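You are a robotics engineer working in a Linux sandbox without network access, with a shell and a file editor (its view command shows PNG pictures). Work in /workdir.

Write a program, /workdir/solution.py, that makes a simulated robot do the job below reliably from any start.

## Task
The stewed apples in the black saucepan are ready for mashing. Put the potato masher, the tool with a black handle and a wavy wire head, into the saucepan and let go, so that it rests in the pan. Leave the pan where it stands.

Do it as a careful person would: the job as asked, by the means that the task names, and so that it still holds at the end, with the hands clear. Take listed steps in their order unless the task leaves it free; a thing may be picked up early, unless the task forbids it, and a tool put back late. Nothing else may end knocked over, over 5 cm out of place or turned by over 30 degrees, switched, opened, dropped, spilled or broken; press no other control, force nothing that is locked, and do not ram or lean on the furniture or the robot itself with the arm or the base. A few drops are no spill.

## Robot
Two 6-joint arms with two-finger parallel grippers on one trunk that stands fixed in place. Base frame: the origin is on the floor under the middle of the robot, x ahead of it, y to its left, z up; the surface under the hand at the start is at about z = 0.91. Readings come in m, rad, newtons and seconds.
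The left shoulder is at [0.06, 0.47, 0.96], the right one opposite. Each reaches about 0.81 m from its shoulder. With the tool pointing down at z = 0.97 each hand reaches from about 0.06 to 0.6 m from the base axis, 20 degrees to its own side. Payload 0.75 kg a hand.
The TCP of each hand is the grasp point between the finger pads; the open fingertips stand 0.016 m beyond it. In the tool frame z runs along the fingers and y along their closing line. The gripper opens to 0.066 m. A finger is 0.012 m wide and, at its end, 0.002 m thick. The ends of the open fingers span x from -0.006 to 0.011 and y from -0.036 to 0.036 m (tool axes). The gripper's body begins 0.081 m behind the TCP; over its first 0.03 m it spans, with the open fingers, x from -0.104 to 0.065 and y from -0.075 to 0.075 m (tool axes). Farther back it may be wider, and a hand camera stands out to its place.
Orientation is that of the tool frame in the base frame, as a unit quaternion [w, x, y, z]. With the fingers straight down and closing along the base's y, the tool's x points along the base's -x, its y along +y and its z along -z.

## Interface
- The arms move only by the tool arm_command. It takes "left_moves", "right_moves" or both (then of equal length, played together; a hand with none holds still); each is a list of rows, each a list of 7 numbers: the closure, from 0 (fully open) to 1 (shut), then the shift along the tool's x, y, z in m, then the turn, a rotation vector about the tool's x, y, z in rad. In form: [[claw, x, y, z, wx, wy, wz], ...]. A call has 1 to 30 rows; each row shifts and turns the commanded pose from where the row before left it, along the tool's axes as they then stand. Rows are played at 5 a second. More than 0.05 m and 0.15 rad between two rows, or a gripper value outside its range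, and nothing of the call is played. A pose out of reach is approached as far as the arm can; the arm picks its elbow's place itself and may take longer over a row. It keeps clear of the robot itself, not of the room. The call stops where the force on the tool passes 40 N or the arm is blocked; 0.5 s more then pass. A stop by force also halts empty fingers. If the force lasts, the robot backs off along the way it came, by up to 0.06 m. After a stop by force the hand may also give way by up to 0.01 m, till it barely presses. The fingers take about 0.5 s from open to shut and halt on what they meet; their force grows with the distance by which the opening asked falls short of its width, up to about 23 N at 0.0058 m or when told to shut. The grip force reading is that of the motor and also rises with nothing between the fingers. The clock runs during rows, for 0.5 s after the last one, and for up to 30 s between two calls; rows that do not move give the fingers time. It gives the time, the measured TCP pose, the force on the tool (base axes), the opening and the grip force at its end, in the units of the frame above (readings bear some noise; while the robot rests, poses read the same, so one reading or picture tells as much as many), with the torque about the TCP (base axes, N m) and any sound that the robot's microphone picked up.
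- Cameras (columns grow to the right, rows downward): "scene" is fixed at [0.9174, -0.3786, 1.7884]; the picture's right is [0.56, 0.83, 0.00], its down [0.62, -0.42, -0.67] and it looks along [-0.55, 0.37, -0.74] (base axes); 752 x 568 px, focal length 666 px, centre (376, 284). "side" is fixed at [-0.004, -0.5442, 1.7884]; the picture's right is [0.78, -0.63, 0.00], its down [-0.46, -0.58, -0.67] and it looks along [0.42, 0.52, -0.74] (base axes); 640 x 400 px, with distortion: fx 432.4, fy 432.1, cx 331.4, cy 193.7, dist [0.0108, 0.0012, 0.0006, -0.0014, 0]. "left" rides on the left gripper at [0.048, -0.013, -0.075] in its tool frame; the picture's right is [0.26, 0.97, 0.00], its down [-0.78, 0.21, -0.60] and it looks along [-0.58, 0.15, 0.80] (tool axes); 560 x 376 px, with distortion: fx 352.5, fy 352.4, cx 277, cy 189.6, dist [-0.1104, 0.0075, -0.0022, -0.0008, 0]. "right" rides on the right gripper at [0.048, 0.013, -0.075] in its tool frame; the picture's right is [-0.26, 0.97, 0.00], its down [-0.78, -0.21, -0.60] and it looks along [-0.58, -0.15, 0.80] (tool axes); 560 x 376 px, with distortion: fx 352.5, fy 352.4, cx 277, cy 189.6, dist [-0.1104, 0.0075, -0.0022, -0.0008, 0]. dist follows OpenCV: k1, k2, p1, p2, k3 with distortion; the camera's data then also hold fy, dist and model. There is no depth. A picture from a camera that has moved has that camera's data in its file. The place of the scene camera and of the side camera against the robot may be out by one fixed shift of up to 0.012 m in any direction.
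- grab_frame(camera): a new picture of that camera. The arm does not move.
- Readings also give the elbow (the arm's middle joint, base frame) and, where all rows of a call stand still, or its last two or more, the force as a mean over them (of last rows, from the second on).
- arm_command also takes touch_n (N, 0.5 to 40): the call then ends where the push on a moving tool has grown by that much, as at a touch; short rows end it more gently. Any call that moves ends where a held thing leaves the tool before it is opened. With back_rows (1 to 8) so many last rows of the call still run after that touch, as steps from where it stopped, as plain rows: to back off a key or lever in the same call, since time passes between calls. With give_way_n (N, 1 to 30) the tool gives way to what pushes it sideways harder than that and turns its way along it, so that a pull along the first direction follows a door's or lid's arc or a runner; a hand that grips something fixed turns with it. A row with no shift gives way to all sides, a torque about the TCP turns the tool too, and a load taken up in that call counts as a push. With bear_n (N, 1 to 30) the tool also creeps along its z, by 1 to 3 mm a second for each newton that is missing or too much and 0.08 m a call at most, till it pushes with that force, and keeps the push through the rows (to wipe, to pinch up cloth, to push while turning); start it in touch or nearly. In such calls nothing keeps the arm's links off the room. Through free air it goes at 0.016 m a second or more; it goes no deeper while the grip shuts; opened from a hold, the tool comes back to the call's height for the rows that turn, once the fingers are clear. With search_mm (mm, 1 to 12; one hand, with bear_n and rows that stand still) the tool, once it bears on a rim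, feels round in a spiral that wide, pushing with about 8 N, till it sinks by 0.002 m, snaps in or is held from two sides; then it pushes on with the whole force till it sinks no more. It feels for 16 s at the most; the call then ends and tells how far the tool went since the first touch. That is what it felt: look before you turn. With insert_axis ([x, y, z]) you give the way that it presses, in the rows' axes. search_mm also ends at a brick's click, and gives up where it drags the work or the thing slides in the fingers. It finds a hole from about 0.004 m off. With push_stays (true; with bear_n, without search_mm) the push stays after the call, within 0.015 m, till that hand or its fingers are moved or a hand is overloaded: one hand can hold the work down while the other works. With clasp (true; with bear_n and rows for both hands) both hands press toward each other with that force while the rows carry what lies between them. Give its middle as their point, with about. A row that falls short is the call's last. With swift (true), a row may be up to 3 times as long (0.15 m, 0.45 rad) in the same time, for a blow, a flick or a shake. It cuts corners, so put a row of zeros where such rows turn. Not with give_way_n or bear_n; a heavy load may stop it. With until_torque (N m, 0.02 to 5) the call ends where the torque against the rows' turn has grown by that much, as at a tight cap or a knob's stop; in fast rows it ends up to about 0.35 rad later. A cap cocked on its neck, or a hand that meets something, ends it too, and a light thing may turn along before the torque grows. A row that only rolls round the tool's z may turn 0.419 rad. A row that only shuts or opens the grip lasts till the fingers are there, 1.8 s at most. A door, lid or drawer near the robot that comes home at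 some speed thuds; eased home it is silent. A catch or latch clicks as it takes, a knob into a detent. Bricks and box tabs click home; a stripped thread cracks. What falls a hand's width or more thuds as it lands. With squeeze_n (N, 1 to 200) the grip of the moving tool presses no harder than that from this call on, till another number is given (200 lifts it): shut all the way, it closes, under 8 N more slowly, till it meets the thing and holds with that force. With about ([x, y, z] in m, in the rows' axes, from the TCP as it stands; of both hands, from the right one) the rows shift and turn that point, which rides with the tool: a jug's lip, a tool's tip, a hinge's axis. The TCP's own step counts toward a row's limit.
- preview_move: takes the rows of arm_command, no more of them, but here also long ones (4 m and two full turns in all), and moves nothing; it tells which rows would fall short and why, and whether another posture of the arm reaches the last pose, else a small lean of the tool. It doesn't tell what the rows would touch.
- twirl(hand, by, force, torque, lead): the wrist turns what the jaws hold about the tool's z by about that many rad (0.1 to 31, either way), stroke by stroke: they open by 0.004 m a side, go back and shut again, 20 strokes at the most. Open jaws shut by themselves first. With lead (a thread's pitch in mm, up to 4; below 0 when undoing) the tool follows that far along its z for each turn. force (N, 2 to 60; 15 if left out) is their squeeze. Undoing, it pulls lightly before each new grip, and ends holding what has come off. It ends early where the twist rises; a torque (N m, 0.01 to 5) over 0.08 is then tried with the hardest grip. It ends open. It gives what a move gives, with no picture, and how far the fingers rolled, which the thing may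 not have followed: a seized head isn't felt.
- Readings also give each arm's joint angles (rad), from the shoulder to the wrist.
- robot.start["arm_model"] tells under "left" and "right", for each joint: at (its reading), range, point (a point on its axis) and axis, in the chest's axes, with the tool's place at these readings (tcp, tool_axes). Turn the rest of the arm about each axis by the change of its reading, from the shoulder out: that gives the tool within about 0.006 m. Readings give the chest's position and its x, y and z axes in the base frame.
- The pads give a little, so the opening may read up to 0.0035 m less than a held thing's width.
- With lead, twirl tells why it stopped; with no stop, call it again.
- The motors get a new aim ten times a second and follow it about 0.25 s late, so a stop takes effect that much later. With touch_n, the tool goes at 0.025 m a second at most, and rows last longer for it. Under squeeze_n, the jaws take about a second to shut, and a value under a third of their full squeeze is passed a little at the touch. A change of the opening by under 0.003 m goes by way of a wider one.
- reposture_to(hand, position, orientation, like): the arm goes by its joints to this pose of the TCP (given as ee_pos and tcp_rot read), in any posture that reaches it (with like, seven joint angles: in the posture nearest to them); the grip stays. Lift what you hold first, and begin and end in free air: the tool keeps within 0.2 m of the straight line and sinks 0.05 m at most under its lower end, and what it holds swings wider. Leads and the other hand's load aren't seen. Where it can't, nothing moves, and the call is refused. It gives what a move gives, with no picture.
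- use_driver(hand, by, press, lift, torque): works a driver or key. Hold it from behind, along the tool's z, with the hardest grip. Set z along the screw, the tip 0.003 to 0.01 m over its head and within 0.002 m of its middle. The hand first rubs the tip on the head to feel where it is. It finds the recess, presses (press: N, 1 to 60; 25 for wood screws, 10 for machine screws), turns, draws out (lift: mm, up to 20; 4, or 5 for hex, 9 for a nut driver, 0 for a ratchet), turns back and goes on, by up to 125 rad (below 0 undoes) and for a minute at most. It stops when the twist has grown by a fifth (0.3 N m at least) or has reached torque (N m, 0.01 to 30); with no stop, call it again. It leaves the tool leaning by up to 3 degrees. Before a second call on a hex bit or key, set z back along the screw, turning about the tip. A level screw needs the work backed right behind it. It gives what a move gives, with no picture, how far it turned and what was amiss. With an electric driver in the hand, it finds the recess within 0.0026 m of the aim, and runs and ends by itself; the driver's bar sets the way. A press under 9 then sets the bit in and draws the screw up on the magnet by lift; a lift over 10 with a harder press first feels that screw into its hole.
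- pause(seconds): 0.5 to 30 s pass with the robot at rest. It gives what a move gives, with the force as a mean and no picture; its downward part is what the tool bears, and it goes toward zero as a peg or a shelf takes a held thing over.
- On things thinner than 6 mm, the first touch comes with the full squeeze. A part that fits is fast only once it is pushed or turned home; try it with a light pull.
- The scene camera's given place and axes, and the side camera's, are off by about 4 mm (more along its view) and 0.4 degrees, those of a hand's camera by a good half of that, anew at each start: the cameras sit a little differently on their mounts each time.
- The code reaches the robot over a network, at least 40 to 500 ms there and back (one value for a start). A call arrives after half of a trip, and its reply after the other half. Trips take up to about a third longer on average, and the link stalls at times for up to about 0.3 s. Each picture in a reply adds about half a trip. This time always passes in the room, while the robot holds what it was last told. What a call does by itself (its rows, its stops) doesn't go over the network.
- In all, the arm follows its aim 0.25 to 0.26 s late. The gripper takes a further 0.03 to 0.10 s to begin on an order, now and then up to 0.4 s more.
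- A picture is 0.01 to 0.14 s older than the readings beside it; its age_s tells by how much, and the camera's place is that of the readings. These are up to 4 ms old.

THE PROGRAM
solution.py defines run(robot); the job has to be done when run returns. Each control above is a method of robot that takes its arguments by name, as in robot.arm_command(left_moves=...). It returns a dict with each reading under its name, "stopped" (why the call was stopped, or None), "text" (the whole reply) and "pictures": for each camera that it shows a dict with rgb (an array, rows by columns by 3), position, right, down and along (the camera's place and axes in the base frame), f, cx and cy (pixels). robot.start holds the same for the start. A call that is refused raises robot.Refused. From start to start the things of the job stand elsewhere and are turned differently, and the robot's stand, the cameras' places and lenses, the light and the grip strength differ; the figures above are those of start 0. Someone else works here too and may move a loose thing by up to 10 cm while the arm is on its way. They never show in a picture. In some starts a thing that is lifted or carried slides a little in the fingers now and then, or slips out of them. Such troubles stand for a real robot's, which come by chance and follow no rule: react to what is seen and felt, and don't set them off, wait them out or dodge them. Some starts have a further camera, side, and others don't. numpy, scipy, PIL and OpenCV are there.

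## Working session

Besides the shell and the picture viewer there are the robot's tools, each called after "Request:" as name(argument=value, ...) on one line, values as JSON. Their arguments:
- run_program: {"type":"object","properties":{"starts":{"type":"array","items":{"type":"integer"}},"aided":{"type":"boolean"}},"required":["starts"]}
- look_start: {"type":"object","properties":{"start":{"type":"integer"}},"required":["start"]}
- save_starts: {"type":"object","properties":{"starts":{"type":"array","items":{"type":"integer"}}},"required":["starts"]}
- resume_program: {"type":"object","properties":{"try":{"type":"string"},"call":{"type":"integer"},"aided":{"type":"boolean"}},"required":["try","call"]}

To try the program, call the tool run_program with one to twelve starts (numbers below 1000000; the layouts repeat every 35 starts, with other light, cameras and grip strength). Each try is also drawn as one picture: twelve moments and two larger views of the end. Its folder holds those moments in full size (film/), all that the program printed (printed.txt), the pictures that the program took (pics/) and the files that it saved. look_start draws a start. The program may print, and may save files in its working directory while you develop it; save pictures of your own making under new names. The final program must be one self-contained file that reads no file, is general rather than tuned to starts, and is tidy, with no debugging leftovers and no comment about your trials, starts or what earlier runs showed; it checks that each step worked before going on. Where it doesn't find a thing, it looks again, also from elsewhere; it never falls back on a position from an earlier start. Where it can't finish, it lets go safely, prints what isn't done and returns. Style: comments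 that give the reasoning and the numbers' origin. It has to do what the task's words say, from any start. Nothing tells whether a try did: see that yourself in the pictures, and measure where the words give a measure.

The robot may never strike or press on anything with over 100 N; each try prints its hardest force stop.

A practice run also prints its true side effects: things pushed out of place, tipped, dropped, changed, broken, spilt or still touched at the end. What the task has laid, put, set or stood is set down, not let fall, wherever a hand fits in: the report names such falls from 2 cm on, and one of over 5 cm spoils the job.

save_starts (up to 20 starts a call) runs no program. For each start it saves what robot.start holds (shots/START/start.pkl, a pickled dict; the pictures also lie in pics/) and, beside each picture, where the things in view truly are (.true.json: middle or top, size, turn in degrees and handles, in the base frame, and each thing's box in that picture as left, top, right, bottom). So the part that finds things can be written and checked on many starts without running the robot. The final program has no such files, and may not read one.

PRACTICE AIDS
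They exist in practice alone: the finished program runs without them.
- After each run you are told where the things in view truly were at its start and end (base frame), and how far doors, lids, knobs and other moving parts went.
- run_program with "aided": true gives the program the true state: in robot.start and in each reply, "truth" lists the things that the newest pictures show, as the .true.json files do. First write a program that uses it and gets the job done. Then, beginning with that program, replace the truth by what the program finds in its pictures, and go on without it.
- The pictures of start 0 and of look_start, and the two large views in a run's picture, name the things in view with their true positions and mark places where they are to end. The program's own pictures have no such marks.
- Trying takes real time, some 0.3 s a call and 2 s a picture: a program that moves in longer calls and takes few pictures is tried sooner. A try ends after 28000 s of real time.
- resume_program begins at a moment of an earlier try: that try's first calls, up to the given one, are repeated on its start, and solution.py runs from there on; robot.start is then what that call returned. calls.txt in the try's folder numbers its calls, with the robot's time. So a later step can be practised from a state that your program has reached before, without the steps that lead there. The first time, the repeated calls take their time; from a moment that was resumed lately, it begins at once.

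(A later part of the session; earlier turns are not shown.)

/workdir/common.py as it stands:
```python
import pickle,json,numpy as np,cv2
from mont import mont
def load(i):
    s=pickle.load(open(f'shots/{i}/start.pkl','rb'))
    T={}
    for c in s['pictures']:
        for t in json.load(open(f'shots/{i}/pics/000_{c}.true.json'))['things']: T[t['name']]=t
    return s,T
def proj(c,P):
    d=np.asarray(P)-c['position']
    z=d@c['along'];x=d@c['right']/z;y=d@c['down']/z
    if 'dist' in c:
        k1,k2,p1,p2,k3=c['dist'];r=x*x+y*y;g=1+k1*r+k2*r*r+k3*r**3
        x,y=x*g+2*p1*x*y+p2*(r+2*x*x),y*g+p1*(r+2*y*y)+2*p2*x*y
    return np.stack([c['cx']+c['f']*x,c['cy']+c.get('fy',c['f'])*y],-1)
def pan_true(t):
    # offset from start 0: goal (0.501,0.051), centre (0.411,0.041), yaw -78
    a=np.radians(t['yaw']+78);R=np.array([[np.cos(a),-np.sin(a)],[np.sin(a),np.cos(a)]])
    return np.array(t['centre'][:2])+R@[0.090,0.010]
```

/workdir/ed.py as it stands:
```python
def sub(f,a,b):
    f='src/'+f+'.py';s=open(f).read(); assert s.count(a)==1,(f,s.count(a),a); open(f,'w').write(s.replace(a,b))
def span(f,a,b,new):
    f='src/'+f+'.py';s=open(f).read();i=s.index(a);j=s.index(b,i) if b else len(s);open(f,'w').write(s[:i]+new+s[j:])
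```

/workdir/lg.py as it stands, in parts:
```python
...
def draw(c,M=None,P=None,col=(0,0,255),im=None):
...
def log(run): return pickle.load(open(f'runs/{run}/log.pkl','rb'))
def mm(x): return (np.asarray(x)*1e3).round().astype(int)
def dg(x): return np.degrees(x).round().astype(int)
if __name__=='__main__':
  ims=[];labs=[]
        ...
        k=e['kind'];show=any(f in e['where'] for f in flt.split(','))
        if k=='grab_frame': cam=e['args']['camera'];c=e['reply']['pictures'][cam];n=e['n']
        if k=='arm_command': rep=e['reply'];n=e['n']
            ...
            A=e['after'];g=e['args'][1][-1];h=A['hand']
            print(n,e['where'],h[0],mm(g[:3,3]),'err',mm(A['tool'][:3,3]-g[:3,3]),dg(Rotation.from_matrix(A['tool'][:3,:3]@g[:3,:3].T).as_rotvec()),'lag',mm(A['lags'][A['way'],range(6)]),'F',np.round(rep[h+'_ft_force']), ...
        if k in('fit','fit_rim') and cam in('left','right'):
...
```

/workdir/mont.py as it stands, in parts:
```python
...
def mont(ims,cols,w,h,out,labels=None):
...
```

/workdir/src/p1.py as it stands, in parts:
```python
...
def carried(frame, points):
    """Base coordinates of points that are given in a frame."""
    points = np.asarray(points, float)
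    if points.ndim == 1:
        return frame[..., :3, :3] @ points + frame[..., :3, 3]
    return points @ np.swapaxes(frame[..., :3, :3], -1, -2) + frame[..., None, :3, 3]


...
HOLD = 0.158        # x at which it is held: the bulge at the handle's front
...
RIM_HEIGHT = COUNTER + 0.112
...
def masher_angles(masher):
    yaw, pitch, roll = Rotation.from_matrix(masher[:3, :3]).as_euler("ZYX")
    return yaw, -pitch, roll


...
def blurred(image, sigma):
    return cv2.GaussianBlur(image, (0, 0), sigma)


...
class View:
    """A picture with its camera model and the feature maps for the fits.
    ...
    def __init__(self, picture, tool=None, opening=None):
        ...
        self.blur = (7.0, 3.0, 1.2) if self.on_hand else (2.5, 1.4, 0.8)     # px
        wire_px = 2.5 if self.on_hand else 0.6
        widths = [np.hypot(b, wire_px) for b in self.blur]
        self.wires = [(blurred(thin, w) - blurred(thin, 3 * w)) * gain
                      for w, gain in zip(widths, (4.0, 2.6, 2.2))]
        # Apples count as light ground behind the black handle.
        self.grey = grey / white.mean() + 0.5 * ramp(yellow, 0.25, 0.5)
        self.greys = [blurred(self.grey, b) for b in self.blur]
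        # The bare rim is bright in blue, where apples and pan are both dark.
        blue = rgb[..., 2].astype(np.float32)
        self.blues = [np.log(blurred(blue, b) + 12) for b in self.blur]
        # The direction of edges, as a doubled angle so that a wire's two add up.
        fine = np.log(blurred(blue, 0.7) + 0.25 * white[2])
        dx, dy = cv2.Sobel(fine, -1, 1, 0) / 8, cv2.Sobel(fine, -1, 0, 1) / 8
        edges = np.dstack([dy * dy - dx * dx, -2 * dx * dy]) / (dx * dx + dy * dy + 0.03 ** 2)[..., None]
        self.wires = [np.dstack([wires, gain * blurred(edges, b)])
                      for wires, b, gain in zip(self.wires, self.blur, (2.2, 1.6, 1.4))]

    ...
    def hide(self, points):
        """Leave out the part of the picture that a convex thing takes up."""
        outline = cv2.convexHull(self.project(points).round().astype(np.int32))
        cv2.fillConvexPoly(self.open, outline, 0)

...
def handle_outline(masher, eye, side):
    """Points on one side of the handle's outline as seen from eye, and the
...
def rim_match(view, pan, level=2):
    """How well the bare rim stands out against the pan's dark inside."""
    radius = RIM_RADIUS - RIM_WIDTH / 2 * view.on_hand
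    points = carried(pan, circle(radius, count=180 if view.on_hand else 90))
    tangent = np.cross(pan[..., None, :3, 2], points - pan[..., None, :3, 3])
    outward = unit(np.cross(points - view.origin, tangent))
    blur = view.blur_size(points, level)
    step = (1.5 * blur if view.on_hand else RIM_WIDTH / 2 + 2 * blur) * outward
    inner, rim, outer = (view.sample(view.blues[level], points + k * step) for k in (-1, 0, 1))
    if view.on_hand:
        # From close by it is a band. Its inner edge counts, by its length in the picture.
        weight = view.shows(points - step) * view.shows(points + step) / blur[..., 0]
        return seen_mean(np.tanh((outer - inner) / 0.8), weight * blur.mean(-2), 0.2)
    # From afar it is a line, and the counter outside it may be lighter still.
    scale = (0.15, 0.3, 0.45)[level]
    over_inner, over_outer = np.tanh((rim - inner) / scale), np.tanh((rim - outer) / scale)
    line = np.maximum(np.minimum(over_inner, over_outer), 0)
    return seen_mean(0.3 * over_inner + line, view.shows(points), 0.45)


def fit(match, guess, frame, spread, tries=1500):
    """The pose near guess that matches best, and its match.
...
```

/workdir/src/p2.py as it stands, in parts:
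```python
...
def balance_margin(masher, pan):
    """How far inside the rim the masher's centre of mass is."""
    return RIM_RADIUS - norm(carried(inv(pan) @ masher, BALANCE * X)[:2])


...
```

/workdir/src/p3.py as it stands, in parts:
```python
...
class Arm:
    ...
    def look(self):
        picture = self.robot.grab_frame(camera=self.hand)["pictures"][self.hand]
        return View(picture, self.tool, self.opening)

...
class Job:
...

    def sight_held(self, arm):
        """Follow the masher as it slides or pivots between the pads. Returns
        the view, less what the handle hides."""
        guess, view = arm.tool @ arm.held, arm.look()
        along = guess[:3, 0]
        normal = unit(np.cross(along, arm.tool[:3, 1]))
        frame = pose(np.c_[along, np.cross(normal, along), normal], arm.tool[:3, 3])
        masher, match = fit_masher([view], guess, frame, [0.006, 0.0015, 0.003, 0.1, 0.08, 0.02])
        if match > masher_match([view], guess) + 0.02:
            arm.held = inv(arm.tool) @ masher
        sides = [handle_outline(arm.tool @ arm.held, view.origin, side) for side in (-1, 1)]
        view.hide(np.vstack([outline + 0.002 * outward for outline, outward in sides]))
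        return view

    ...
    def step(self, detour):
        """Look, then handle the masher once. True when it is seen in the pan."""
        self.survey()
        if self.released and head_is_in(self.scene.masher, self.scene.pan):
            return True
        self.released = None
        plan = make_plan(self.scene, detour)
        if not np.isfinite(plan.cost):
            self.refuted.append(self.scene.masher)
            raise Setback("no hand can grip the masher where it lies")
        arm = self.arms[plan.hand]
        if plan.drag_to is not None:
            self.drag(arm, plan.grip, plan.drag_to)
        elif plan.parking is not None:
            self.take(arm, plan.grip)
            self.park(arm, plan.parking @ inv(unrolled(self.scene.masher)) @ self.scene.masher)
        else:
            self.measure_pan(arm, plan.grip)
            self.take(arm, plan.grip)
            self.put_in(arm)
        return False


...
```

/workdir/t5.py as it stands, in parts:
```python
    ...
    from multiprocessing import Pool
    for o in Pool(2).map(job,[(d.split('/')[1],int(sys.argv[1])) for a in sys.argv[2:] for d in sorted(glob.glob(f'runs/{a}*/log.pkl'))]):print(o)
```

Request:
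run_program(starts=[5,32,24,8,19,30,10,17], aided=true)

```text
start 5: the program ran to its end; ended at 1 s after 2 calls; force stops 0; side effects: none; picture: runs/013_start5/film.png
truly, at the start (base frame, m): potato masher middle [0.722, -0.186, 0.941], turned -140.0 degrees; saucepan middle [0.407, 0.115, 0.981], turned -92.0 degrees; lid middle [0.6, 0.63, 1.002], turned 90.0 degrees; blender plug middle [0.63, 0.397, 0.978], turned 0.0 degrees; back right burner knob middle [0.617, -0.465, 0.926], turned to 0.0 degrees (shut 0.0, open 245.0); honey jar middle [0.6, 0.63, 0.958], turned 90.0 degrees; front right burner knob middle [0.617, -0.365, 0.926], turned to 230.0 degrees (shut 0.0, open 245.0)
truly, at the end (base frame, m): potato masher middle [0.722, -0.186, 0.941], turned -140.0 degrees; saucepan middle [0.407, 0.115, 0.981], turned -92.0 degrees; lid middle [0.6, 0.63, 1.002], turned 90.0 degrees; blender plug middle [0.63, 0.397, 0.978], turned 0.0 degrees; back right burner knob middle [0.617, -0.465, 0.926], turned to 0.0 degrees (shut 0.0, open 245.0); honey jar middle [0.6, 0.63, 0.958], turned 90.0 degrees; front right burner knob middle [0.617, -0.365, 0.926], turned to 230.0 degrees (shut 0.0, open 245.0)
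truly, parts that move: back right burner knob turns from 0 (shut) to 245 (open) degrees: 0 at the start, 0 to 0 on the way, 0 at the end; front right burner knob turns from 0 (shut) to 245 (open) degrees: 230 at the start, 230 to 230 on the way, 230 at the end
Traceback (most recent call last):
  File "solution.py", line 1332, in run
    _run(_Spy(robot))
    ~~~~^^^^^^^^^^^^^
  File "solution.py", line 1283, in run
    if job.step(detour=1 + 0.2 * count):
       ~~~~~~~~^^^^^^^^^^^^^^^^^^^^^^^^
  File "solution.py", line 1267, in step
    self.drag(arm, plan.grip, plan.drag_to)
    ~~~~~~~~~^^^^^^^^^^^^^^^^^^^^^^^^^^^^^^
TypeError: Job.drag() takes 3 positional arguments but 4 were given

start 32: the program ran to its end; ended at 1 s after 2 calls; force stops 0; side effects: none; picture: runs/013_start32/film.png
truly, at the start (base frame, m): potato masher middle [0.931, -0.211, 0.939], turned -75.0 degrees; saucepan middle [0.455, -0.066, 0.981], turned -66.0 degrees
truly, at the end (base frame, m): potato masher middle [0.931, -0.211, 0.939], turned -75.0 degrees; saucepan middle [0.455, -0.066, 0.981], turned -66.0 degrees
Traceback (most recent call last):
  File "solution.py", line 1332, in run
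    _run(_Spy(robot))
    ~~~~^^^^^^^^^^^^^
  File "solution.py", line 1283, in run
    if job.step(detour=1 + 0.2 * count):
       ~~~~~~~~^^^^^^^^^^^^^^^^^^^^^^^^
  File "solution.py", line 1267, in step
    self.drag(arm, plan.grip, plan.drag_to)
    ~~~~~~~~~^^^^^^^^^^^^^^^^^^^^^^^^^^^^^^
TypeError: Job.drag() takes 3 positional arguments but 4 were given

start 24: the program ran to its end; ended at 192 s after 67 calls; force stops 3, the hardest at 40 N; side effects: none; picture: runs/013_start24/film.png
truly, at the start (base frame, m): potato masher middle [0.665, -0.158, 0.939], turned -77.0 degrees; saucepan middle [0.398, -0.026, 0.981], turned 2.0 degrees; blender plug middle [0.63, 0.447, 0.978], turned 0.0 degrees; back right burner knob middle [0.617, -0.415, 0.926], turned to 0.0 degrees (shut 0.0, open 245.0); lid middle [0.6, 0.68, 1.002], turned 90.0 degrees; honey jar middle [0.6, 0.68, 0.958], turned 90.0 degrees; front right burner knob middle [0.617, -0.315, 0.926], turned to 230.0 degrees (shut 0.0, open 245.0)
truly, at the end (base frame, m): potato masher middle [0.374, 0.059, 1.018], turned 89.0 degrees; saucepan middle [0.398, -0.026, 0.981], turned 2.0 degrees; blender plug middle [0.63, 0.447, 0.978], turned 0.0 degrees; lid middle [0.6, 0.68, 1.002], turned 90.0 degrees; back right burner knob middle [0.617, -0.415, 0.926], turned to 0.0 degrees (shut 0.0, open 245.0); honey jar middle [0.6, 0.68, 0.958], turned 90.0 degrees; front right burner knob middle [0.617, -0.315, 0.926], turned to 230.0 degrees (shut 0.0, open 245.0)
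truly, parts that move: back right burner knob turns from 0 (shut) to 245 (open) degrees: 0 at the start, 0 to 0 on the way, 0 at the end; front right burner knob turns from 0 (shut) to 245 (open) degrees: 230 at the start, 230 to 230 on the way, 230 at the end; blender rotor turns from 0 (shut) to 360 (open) degrees: 0 at the start, 0 to 0 on the way, 0 at the end
Trying again: stopped in row 6 (right hand): the force on the tool passed its limit at 40 N (the readings are from after the stop); the commanded pose is now the measured one
Done: the masher rests in the saucepan.

start 8: the program ran to its end; ended at 163 s after 59 calls; force stops 2, the hardest at 44 N; side effects: none; picture: runs/013_start8/film.png
truly, at the start (base frame, m): potato masher middle [0.418, -0.238, 0.939], turned 145.0 degrees; saucepan middle [0.404, 0.051, 0.981], turned -85.0 degrees; lid middle [0.6, 0.58, 1.002], turned 90.0 degrees; honey jar middle [0.6, 0.58, 0.958], turned 90.0 degrees; blender plug middle [0.63, 0.347, 0.978], turned 0.0 degrees; back right burner knob middle [0.617, -0.515, 0.926], turned to 0.0 degrees (shut 0.0, open 245.0); front right burner knob middle [0.617, -0.415, 0.926], turned to 230.0 degrees (shut 0.0, open 245.0)
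truly, at the end (base frame, m): potato masher middle [0.511, 0.025, 1.013], turned -141.0 degrees; saucepan middle [0.404, 0.051, 0.981], turned -84.0 degrees; lid middle [0.6, 0.58, 1.002], turned 90.0 degrees; honey jar middle [0.6, 0.58, 0.958], turned 90.0 degrees; blender plug middle [0.63, 0.347, 0.978], turned 0.0 degrees; back right burner knob middle [0.617, -0.515, 0.926], turned to 0.0 degrees (shut 0.0, open 245.0); front right burner knob middle [0.617, -0.415, 0.926], turned to 230.0 degrees (shut 0.0, open 245.0)
truly, parts that move: back right burner knob turns from 0 (shut) to 245 (open) degrees: 0 at the start, 0 to 0 on the way, 0 at the end; front right burner knob turns from 0 (shut) to 245 (open) degrees: 230 at the start, 230 to 230 on the way, 230 at the end; blender rotor turns from 0 (shut) to 360 (open) degrees: 0 at the start, 0 to 0 on the way, 0 at the end
Trying again: the fingers didn't get round the masher
Trying again: the fingers didn't get round the masher
Done: the masher rests in the saucepan.

start 19: the program ran to its end; ended at 199 s after 76 calls; force stops 0; side effects: none; picture: runs/013_start19/film.png
truly, at the start (base frame, m): potato masher middle [0.45, -0.252, 0.94], turned 89.0 degrees; saucepan middle [0.381, 0.023, 0.981], turned 0.0 degrees; lid middle [0.6, 0.63, 1.002], turned 90.0 degrees; blender plug middle [0.63, 0.397, 0.978], turned 0.0 degrees; back right burner knob middle [0.617, -0.465, 0.926], turned to 0.0 degrees (shut 0.0, open 245.0); honey jar middle [0.6, 0.63, 0.958], turned 90.0 degrees; front right burner knob middle [0.617, -0.365, 0.926], turned to 230.0 degrees (shut 0.0, open 245.0)
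truly, at the end (base frame, m): potato masher middle [0.362, 0.132, 1.015], turned 103.0 degrees; saucepan middle [0.381, 0.023, 0.981], turned 0.0 degrees; lid middle [0.6, 0.63, 1.002], turned 90.0 degrees; blender plug middle [0.63, 0.397, 0.978], turned 0.0 degrees; back right burner knob middle [0.617, -0.465, 0.926], turned to 0.0 degrees (shut 0.0, open 245.0); honey jar middle [0.6, 0.63, 0.958], turned 90.0 degrees; front right burner knob middle [0.617, -0.365, 0.926], turned to 230.0 degrees (shut 0.0, open 245.0)
truly, parts that move: back right burner knob turns from 0 (shut) to 245 (open) degrees: 0 at the start, 0 to 0 on the way, 0 at the end; front right burner knob turns from 0 (shut) to 245 (open) degrees: 230 at the start, 230 to 230 on the way, 230 at the end; blender rotor turns from 0 (shut) to 360 (open) degrees: 0 at the start, 0 to 0 on the way, 0 at the end
Trying again: the masher is not where it was seen
Traceback (most recent call last):
  File "solution.py", line 1332, in run
    _run(_Spy(robot))
    ~~~~^^^^^^^^^^^^^
  File "solution.py", line 1283, in run
    if job.step(detour=1 + 0.2 * count):
       ~~~~~~~~^^^^^^^^^^^^^^^^^^^^^^^^
  File "solution.py", line 1267, in step
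    self.drag(arm, plan.grip, plan.drag_to)
    ~~~~~~~~~^^^^^^^^^^^^^^^^^^^^^^^^^^^^^^
TypeError: Job.drag() takes 3 positional arguments but 4 were given

start 30: the program ran to its end; ended at 72 s after 32 calls; force stops 0; side effects: none; picture: runs/013_start30/film.png
truly, at the start (base frame, m): potato masher middle [0.468, -0.282, 0.939], turned 123.0 degrees; saucepan middle [0.434, 0.017, 0.981], turned -71.0 degrees; lid middle [0.6, 0.58, 1.002], turned 90.0 degrees; honey jar middle [0.6, 0.58, 0.958], turned 90.0 degrees; back right burner knob middle [0.617, -0.515, 0.926], turned to 0.0 degrees (shut 0.0, open 245.0); front right burner knob middle [0.617, -0.415, 0.926], turned to 230.0 degrees (shut 0.0, open 245.0); blender plug middle [0.63, 0.347, 0.978], turned 0.0 degrees
truly, at the end (base frame, m): potato masher middle [0.543, 0.006, 1.019], turned -157.0 degrees; saucepan middle [0.434, 0.017, 0.981], turned -71.0 degrees; lid middle [0.6, 0.58, 1.002], turned 90.0 degrees; honey jar middle [0.6, 0.58, 0.958], turned 90.0 degrees; blender plug middle [0.63, 0.347, 0.978], turned 0.0 degrees; back right burner knob middle [0.617, -0.515, 0.926], turned to 0.0 degrees (shut 0.0, open 245.0); front right burner knob middle [0.617, -0.415, 0.926], turned to 230.0 degrees (shut 0.0, open 245.0)
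truly, parts that move: back right burner knob turns from 0 (shut) to 245 (open) degrees: 0 at the start, 0 to 0 on the way, 0 at the end; front right burner knob turns from 0 (shut) to 245 (open) degrees: 230 at the start, 230 to 230 on the way, 230 at the end; blender rotor turns from 0 (shut) to 360 (open) degrees: 0 at the start, 0 to 0 on the way, 0 at the end
Done: the masher rests in the saucepan.

start 10: the program ran to its end; ended at 115 s after 48 calls; force stops 0; side effects: none; picture: runs/013_start10/film.png
truly, at the start (base frame, m): potato masher middle [0.529, -0.134, 0.939], turned -94.0 degrees; saucepan middle [0.397, 0.182, 0.981], turned -173.0 degrees; blender plug middle [0.63, 0.447, 0.978], turned 0.0 degrees; back right burner knob middle [0.617, -0.415, 0.926], turned to 0.0 degrees (shut 0.0, open 245.0); lid middle [0.6, 0.68, 1.002], turned 90.0 degrees; front right burner knob middle [0.617, -0.315, 0.926], turned to 230.0 degrees (shut 0.0, open 245.0); honey jar middle [0.6, 0.68, 0.958], turned 90.0 degrees
truly, at the end (base frame, m): potato masher middle [0.363, 0.077, 1.021], turned 94.0 degrees; saucepan middle [0.397, 0.182, 0.981], turned -173.0 degrees; back right burner knob middle [0.617, -0.415, 0.926], turned to 0.0 degrees (shut 0.0, open 245.0); blender plug middle [0.63, 0.447, 0.978], turned 0.0 degrees; front right burner knob middle [0.617, -0.315, 0.926], turned to 230.0 degrees (shut 0.0, open 245.0); lid middle [0.6, 0.68, 1.002], turned 90.0 degrees; honey jar middle [0.6, 0.68, 0.958], turned 90.0 degrees
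truly, parts that move: back right burner knob turns from 0 (shut) to 245 (open) degrees: 0 at the start, 0 to 0 on the way, 0 at the end; front right burner knob turns from 0 (shut) to 245 (open) degrees: 230 at the start, 230 to 230 on the way, 230 at the end; blender rotor turns from 0 (shut) to 360 (open) degrees: 0 at the start, 0 to 0 on the way, 0 at the end; oven knob turns from 0 (shut) to 245 (open) degrees: 0 at the start, 0 to 0 on the way, 0 at the end
          ~^^^^^^^^^
  File "solution.py", line 940, in follow
    stopped = self.play(tool_pose(np.array(aims), self.hand))
  File "solution.py", line 921, in play
    reply = self.robot.arm_command(**{f"{self.hand}_moves": rows[first:first + 30]})
  File "solution.py", line 1308, in _call
    rep = getattr(s._r, name)(**kw); s.n += 1
           ~~~~~~~~~~~~^^
Refused: the controller broke the call off; the robot may have moved

start 17: the program ran to its end; ended at 63 s after 31 calls; force stops 0; side effects: none; picture: runs/013_start17/film.png
truly, at the start (base frame, m): potato masher middle [0.453, -0.263, 0.939], turned 89.0 degrees; saucepan middle [0.477, -0.014, 0.981], turned -104.0 degrees; lid middle [0.65, 0.58, 1.002], turned 90.0 degrees; honey jar middle [0.65, 0.58, 0.958], turned 90.0 degrees; back right burner knob middle [0.667, -0.515, 0.926], turned to 0.0 degrees (shut 0.0, open 245.0); front right burner knob middle [0.667, -0.415, 0.926], turned to 230.0 degrees (shut 0.0, open 245.0); blender plug middle [0.68, 0.347, 0.978], turned 0.0 degrees
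truly, at the end (base frame, m): potato masher middle [0.571, -0.081, 1.016], turned -156.0 degrees; saucepan middle [0.477, -0.014, 0.981], turned -104.0 degrees; lid middle [0.65, 0.58, 1.002], turned 90.0 degrees; honey jar middle [0.65, 0.58, 0.958], turned 90.0 degrees; blender plug middle [0.68, 0.347, 0.978], turned 0.0 degrees; back right burner knob middle [0.667, -0.515, 0.926], turned to 0.0 degrees (shut 0.0, open 245.0); front right burner knob middle [0.667, -0.415, 0.926], turned to 230.0 degrees (shut 0.0, open 245.0)
truly, parts that move: back right burner knob turns from 0 (shut) to 245 (open) degrees: 0 at the start, 0 to 0 on the way, 0 at the end; front right burner knob turns from 0 (shut) to 245 (open) degrees: 230 at the start, 230 to 230 on the way, 230 at the end; blender rotor turns from 0 (shut) to 360 (open) degrees: 0 at the start, 0 to 0 on the way, 0 at the end
Done: the masher rests in the saucepan.
```

```bash
cd /workdir && export OMP_NUM_THREADS=1; sed -i 's/self.drag(arm, plan.grip, plan.drag_to)/self.drag(arm, plan.grip)/' src/p3.py; cat > ev.py <<'EOF'
# compact event list of runs: ev.py PREFIX...
from lg import *
import glob
def tr(e): return {t['name']:t for t in e['reply'].get('truth',[])}
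def gd(g):
    z=g[:3,2];return '(%d %d %d)'%(np.degrees(np.arcsin(-z[0])).round(),np.degrees(np.arctan2(z[1],-z[2])).round(),np.sign(g[0,0]))
if __name__=='__main__':
 for a in sys.argv[1:]:
  if a[0]=='-':continue
  for d in sorted(glob.glob(f'runs/{a}/log.pkl') or glob.glob(f'runs/{a}*/log.pkl')):
    run=d.split('/')[1];L=log(run);n=0;T={};print('==',run)
    for e in L:
        k=e['kind'];w=e['where'].replace('step/','')
        if 'n' in e: n=e['n']
        if k=='grab_frame': T.update(tr(e))
        m=T.get('potato masher')
        if k=='arm_command' and e['reply']['stopped']:
            h=list(e['args'])[0][:-6];print(' ',n,w,e['reply']['stopped'][11:75],'of',len(e['args'][h+'_moves']),np.round(e['reply'][h+'_ft_force']),np.round(e['reply'][h+'_joint angles'],2)[[0,1,3,4,5,6]])
        if k=='make_plan': p=e['out'];print(' ',n,'plan %.2f'%p['cost'],p['hand'],gd(p['grip']),'' if p['parking'] is None else f"park {mm(carried(p['parking'],HOLD*X))[:2]} {dg(masher_angles(p['parking']))[0]}",'drag'*(p['drag_to'] is not None))
        if k=='locate' and e['out'][0]: M=e['out'][0]['masher'];c=carried(M,[.125,0,.0065]);print(' ',n,'locate %.2f'%e['out'][1],mm(c),dg(masher_angles(M)),'err',m and mm(c-m['centre']))
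        if k=='fit' and 'sight_held' in w: H=e['out']
        if k=='fit' and w=='put_in/sight_pan':
            P,ps=e['out'];c=carried(H[0],[.125,0,.0065])
            print(' ',n,'rim %.2f held %.2f'%(ps,H[1]),'d',mm(P[:3,3]-e['args'][1][:3,3]),'margin',mm(balance_margin(H[0],P)),'m est',mm(norm(carried(inv(P),c)[:2])),m and 'true %d z %d'%(mm(norm(m['centre'][:2]-pan_true(T['saucepan']))),mm(m['centre'][2])))
EOF
python ev.py 013_start24 013_start8 013_start19 013_start30 013_start10 013_start17; tail -4 runs/013_start10/calls.txt; python lg.py -p -f 013_start8:take | head -12 | cut -c1-170
```

```text
== 013_start24
  2 locate 0.66 [ 662 -157  939] [14 -4  0] err [-3  1  0]
  2 plan 3.69 right (-50 0 -1) park [ 475 -275] -90 
  12 park/travel/follow/play row 6 (right hand): the force on the tool passed its limit at 40 of 24 [-28. -16.  -8.] [ 0.53  0.86  0.59 -0.3   1.05  0.64]
  13 recover/lift/follow/play row 4 (right hand): the force on the tool passed its limit at 40 of 6 [2. 2. 3.] [ 0.53  0.83  0.61 -0.3   1.01  0.64]
  14 recover/park/travel/follow/play row 3 (right hand): the force on the tool passed its limit at 40 of 10 [-30. -17. -10.] [ 0.53  0.8   0.65 -0.31  0.99  0.67]
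  19 locate 0.62 [ 616 -158  940] [ 0 -4  1] err [-6 -1  1]
  19 plan 2.45 right (-42 0 -1) park [ 475 -250] 90 
  37 locate 0.54 [ 466 -298  940] [84 -3 -1] err [-6 -1  1]
  37 plan 0.78 right (30 0 1)  
  58 rim 0.85 held 0.45 d [1 5 1] margin -1 m est 50 true 54 z 1041
  60 rim 0.62 held 0.47 d [-1 -3  2] margin 19 m est 29 true 37 z 1028
  67 locate 0.45 [ 367   59 1022] [-173   21  -22] err [-7  0  4]
== 013_start8
  2 locate 0.60 [ 415 -242  943] [-125   -5    1] err [-3 -4  4]
  2 plan 1.77 right (22 8 1)  
  11 take/close_on/settle/follow/play row 9 (right hand): the force on the tool passed its limit at 40 of 9 [-0.  0.  1.] [ 0.52 -0.08  2.1   0.13  0.55 -0.51]
  16 locate 0.61 [ 417 -240  943] [-126   -6    1] err [-3 -4  4]
  16 plan 1.77 right (22 8 1)  
  25 take/close_on/settle/follow/play row 9 (right hand): the force on the tool passed its limit at 44 of 9 [1. 2. 2.] [ 0.52 -0.08  2.09  0.11  0.56 -0.49]
  30 locate 0.61 [ 417 -239  942] [-126   -6    1] err [-4 -4  3]
  30 plan 1.77 right (22 8 1)  
  50 rim 0.44 held 0.59 d [-5 -3 -3] margin -2 m est 51 true 54 z 1041
  52 rim 0.60 held 0.51 d [-4 -1 -4] margin 21 m est 28 true 36 z 1028
  59 locate 0.51 [ 510   23 1020] [-58  25  15] err [-1 -2  7]
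== 013_start19
  2 locate 0.70 [ 443 -248  942] [179  -4   5] err [-7  4  2]
  2 plan 1.75 right (30 -8 1)  
  24 rim 0.59 held 0.58 d [-2  4  0] margin 4 m est 45 true 47 z 1043
  27 rim 0.59 held 0.50 d [ 0 -2  1] margin 20 m est 29 true 30 z 1031
  34 locate 0.31 [ 354  137 1019] [177  23  42] err [-8  5  3]
  50 locate 0.44 [ 351  187 1011] [-149   32   14] err [-11  55  -5]
  50 plan 1.07 left (22 -8 1)  
  60 locate 0.30 [ 358  136 1021] [-177   25   41] err [-4  4  6]
  76 locate 0.35 [ 308  116 1007] [-39 -48  15] err [-54 -16  -8]
  76 plan 0.85 left (-15 -80 1)  drag
== 013_start30
  2 locate 0.60 [ 458 -277  944] [-147   -5   -1] err [-10   5   5]
  2 plan 2.14 right (22 8 1)  
  22 rim 0.40 held 0.47 d [-2 -1 -2] margin 3 m est 46 true 52 z 1041
  25 rim 0.33 held 0.42 d [-4  1 -2] margin 17 m est 33 true 39 z 1028
  32 locate 0.51 [ 536   13 1023] [-71  23  12] err [-7  7  4]
== 013_start10
  2 locate 0.53 [ 527 -133  942] [-4 -3  0] err [-2  1  3]
  2 plan 2.24 right (-34 0 -1) park [ 475 -250] -90 
  20 locate 0.50 [ 476 -217  946] [-90  -5  -1] err [-2  0  7]
  20 plan 1.16 right (30 -8 1)  
  41 rim 0.72 held 0.51 d [ 1  0 -1] margin -3 m est 51 true 53 z 1031
  43 rim 0.58 held 0.43 d [-3 -4  0] margin 12 m est 36 true 38 z 1025
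== 013_start17
  2 locate 0.63 [ 449 -267  943] [179  -3  -1] err [-4 -4  4]
  2 plan 1.27 right (22 8 1)  
  22 rim 0.21 held 0.51 d [-4  3 -2] margin 0 m est 49 true 55 z 1038
  24 rim 0.44 held 0.44 d [-4  6 -3] margin 10 m est 40 true 45 z 1023
  31 locate 0.52 [ 568  -85 1020] [-77  24  26] err [-3 -4  4]
44 106.1 s arm_command
45 107.7 s arm_command
46 109.2 s arm_command
47 109.3 s grab_frame
== 013_start8
7 step/take/hover/travel r [ 334 -354 1034] err [1 0 6] [ 0 -1  0] lag [ -3 -14  -1  10   9   0] F [10.  6.  3.] w 66 
    8 step/take/hover/sight_masher/fit_masher match 0.63 [ 417 -262  934] d [20  6  1] [-127   -5    5]
9 step/take/close_on r [ 417 -262  968] err [ 1 -2  4] [ 0 -1 -1] lag [ -2   9  -7  21  -3 -18] F [-6. -5.  2.] w 66 
    10 step/take/close_on/sight_masher/fit_masher match 0.61 [ 401 -256  928] d [-16   7  -6] [-126   -5    4]
11 step/take/close_on/settle r [ 401 -256  933] err [11  1 34] [ 3 -4 -1] lag [ -2   9  -1  21  -3 -18] F [-0.  0.  1.] w 50 stopped in row 9 (right hand): the force on t
21 step/take/hover/travel r [ 336 -351 1034] err [ 0  2 -1] [0 0 0] lag [ -5 -12   0   7  11  -1] F [10.  7.  3.] w 66 
    22 step/take/hover/sight_masher/fit_masher match 0.63 [ 417 -259  934] d [19  7  1] [-127   -5    4]
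23 step/take/close_on r [ 418 -259  968] err [ 4 -1  3] [ 1 -1  0] lag [  4   8 -11   0   9   8] F [-10.  -5.  -3.] w 66 
    24 step/take/close_on/sight_masher/fit_masher match 0.63 [ 401 -254  929] d [-16   6  -5] [-126   -5    4]
25 step/take/close_on/settle r [ 401 -254  934] err [13  0 33] [ 3 -4 -2] lag [ 4  8  0  0 11  8] F [1. 2. 2.] w 50 stopped in row 9 (right hand): the force on the tool p
35 step/take/hover/travel r [ 336 -350 1033] err [-2  3  1] [0 0 0] lag [ -5 -10   1  11   1  -8] F [10.  7.  2.] w 66 
```

```bash
cd /workdir && export OMP_NUM_THREADS=1; cat > sh.py <<'EOF'
# sh.py RUN:n,n ... : pictures of these calls with all fits that follow them
from lg import *
ims=[];labs=[]
for a in sys.argv[1:]:
    if a[0]=='-':continue
    run,_,ns=a.partition(':');ns=[int(x) for x in ns.split(',')];run=run.replace('_','_start') if 'start' not in run else run;on=False
    for e in log(run):
        if 'n' in e:
            on=e['n'] in ns and e['kind']=='grab_frame'
            if on: c=e['reply']['pictures'][e['args']['camera']];ims.append(draw(c));labs.append(f"{run[9:]}:{e['n']}")
        if on and e['kind']=='fit' and 'sight' in e['where']:
            T,m=e['out'];pan='sight_pan' in e['where'];labs[-1]+=' %.2f'%m
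            if '-n' not in sys.argv: draw(c,None if pan else T,T if pan else None,(0,255,0) if pan else (0,0,255),ims[-1])
k=min(4,len(ims));mont(ims,k,450,302,'v/z.png',labs)
EOF
python sh.py 013_8:8,10,50,52 013_30:22,25 013_17:22,24 013_24:58,60 013_19:31 013_10:47
```

```text
(no output)
```

View /workdir/v/z.png

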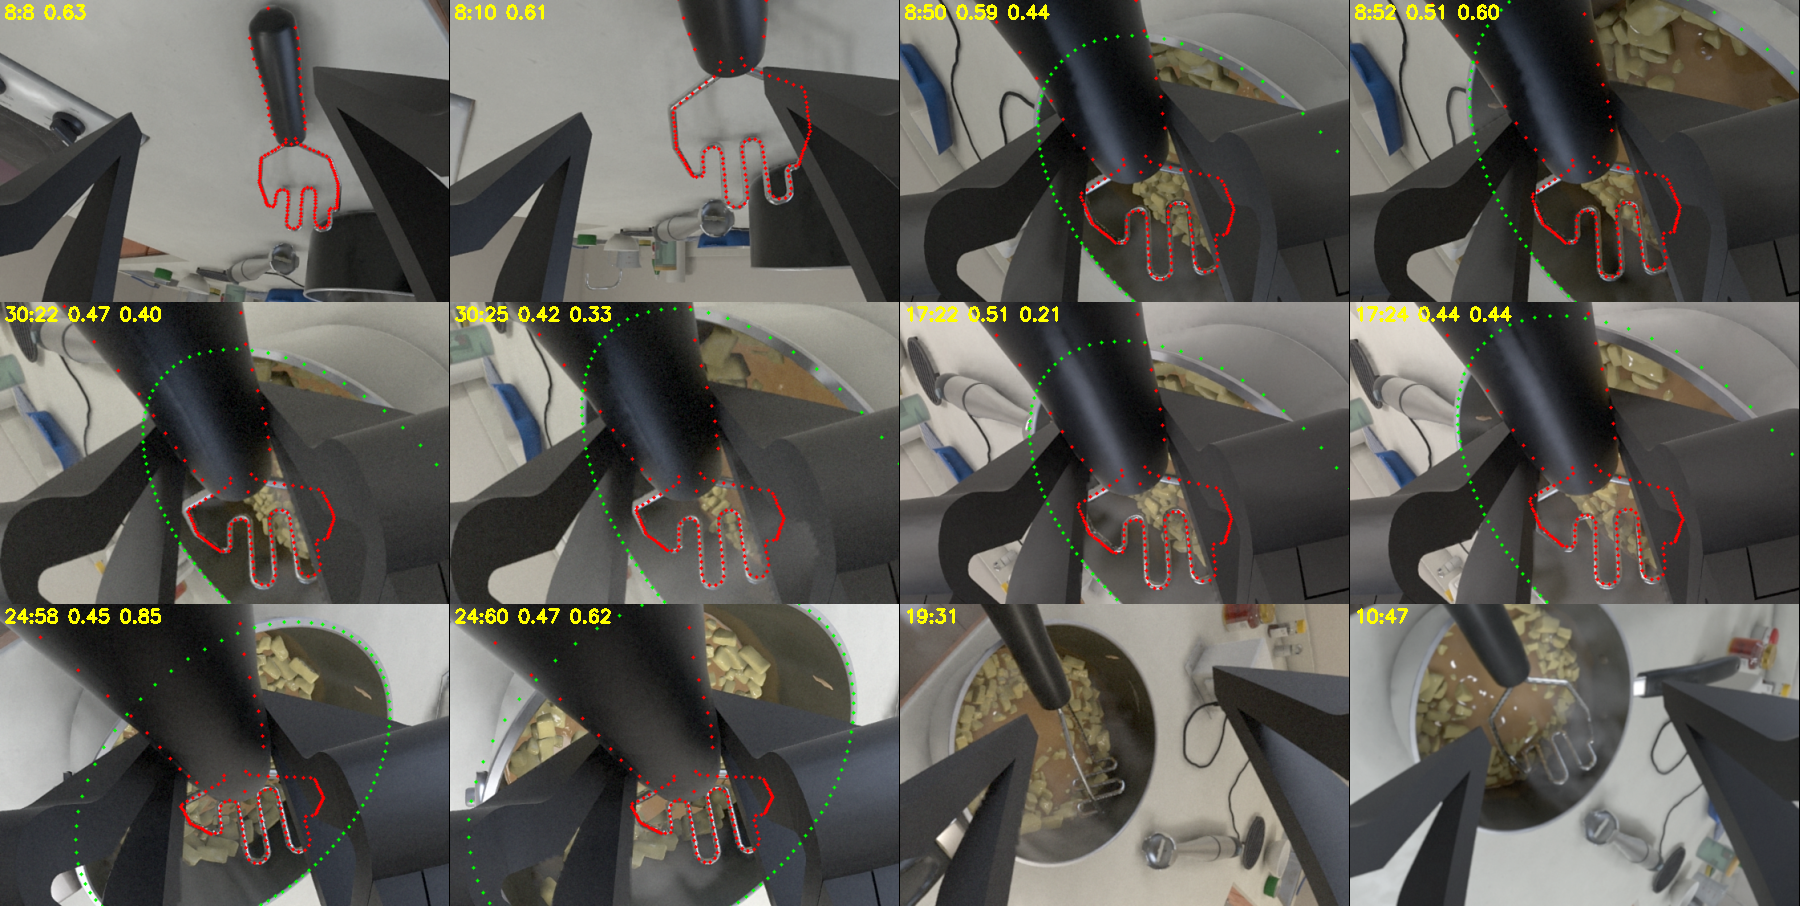

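```bash
cd /workdir && export OMP_NUM_THREADS=1; python - <<'EOF'
from ed import *
sub('p1','''        # The bare rim is bright in blue, where apples and pan are both dark.
        blue = rgb[..., 2].astype(np.float32)
        self.blues = [np.log(blurred(blue, b) + 12) for b in self.blur]
''','''        # The bare rim is lighter than the pan and bluer than the apples.
        blue = rgb[..., 2].astype(np.float32)
        self.blues = [np.log(blurred(blue, b) + 12) - blurred(np.maximum(yellow, 0), b)
                      for b in self.blur]
''')
sub('p1','weight * blur.mean(-2), 0.2)','weight * blur.mean(-2), 0.1)')
EOF
cat > t8.py <<'EOF'
from ev import *
def job(run):
    L=log(run);T={};out=[];I=[];P=None
    for e in L:
        k=e['kind'];w=e['where'].replace('step/','')
        if k=='follow':A=e['after']
        if k=='grab_frame': T.update(tr(e));pic=e['reply']['pictures'][e['args']['camera']];n=e['n']
        if k=='fit' and 'sight_held' in w: M=e['out'][0]
        if k=='fit' and 'sight_pan' in w and n<62:
            v=View(pic,A['tool'],A['opening']);g=e['args'][1]
            if 'put_in' in w: v.hide(np.vstack([p+.002*o for p,o in (handle_outline(M,v.origin,k) for k in(-1,1))]));g=P
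            P,ps=fit(lambda p,l:rim_match(v,p,l),g,e['args'][2],e['args'][3])
            if 'put_in' in w:
                c=carried(M,[.125,0,.0065]);m=T['potato masher'];tp=pan_true(T['saucepan'])
                out.append(f"{run} {n} {ps:.2f} d {mm(P[:3,3]-g[:3,3])} prior {mm(norm(carried(inv(g),c)[:2]))} est {mm(norm(carried(inv(P),c)[:2]))} true {mm(norm(m['centre'][:2]-tp))} z {mm(carried(inv(P),c)[2])} {mm(m['centre'][2]-RIM_HEIGHT)} errM {mm(c-m['centre'])} errP {mm(P[:3,3]-[*tp,RIM_HEIGHT])} {dg(P[:2,2])}")
                I.append(draw(pic,None,P,(0,255,0)))
    return out,I
if __name__=='__main__':
    from multiprocessing import Pool
    R=Pool(2).map(job,[d.split('/')[1] for a in sys.argv[1:] for d in sorted(glob.glob(f'runs/{a}*/log.pkl'))])
    for o,_ in R:
        for x in o:print(x)
    I=[i for _,I in R for i in I];mont(I,4,450,302,'v/z.png',list(range(len(I))))
EOF
python t8.py 013
```

```text
013_start10 41 0.80 d [ 1 -2 -1] prior 50 est 50 true 53 z 10 9 errM [2 0 3] errP [-1 -2  3] [ 0 -1]
013_start10 43 0.62 d [-2 -3  0] prior 39 est 36 true 38 z 6 3 errM [-2 -2  6] errP [-3 -5  3] [ 0 -1]
013_start17 22 0.42 d [-4  3 -1] prior 45 est 49 true 55 z 15 16 errM [ 3  6 -2] errP [ 3 -1 -5] [-2  4]
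013_start17 24 0.70 d [-2  2 -1] prior 37 est 40 true 45 z 1 1 errM [ 3  6 -3] errP [ 1  0 -5] [-2  4]
013_start19 24 0.88 d [-2  4  0] prior 47 est 46 true 47 z 21 21 errM [ 1 -3 -1] errP [ 0 -4 -1] [0 2]
013_start19 27 0.81 d [0 0 0] prior 29 est 29 true 30 z 8 9 errM [ 1 -3 -3] errP [ 0 -4 -2] [0 2]
013_start24 58 0.89 d [0 5 2] prior 48 est 49 true 54 z 17 19 errM [11 -8 -6] errP [ 6 -9 -5] [0 3]
013_start24 60 0.78 d [1 0 1] prior 31 est 32 true 37 z 2 6 errM [12 -9 -7] errP [ 7 -9 -4] [1 4]
013_start30 22 0.84 d [-3  0 -4] prior 46 est 47 true 52 z 17 19 errM [-7  9  4] errP [-6  3  4] [-2  1]
013_start30 25 0.66 d [-4  1  1] prior 32 est 34 true 39 z 5 6 errM [-9 10  5] errP [-10   4   5] [-2  1]
013_start8 50 0.79 d [-2 -2 -3] prior 52 est 51 true 54 z 17 19 errM [-4 12  5] errP [ 2 11  6] [-3  0]
013_start8 52 0.78 d [-1  1 -1] prior 27 est 28 true 36 z 3 6 errM [-3 18  2] errP [ 0 10  4] [-2 -1]
```

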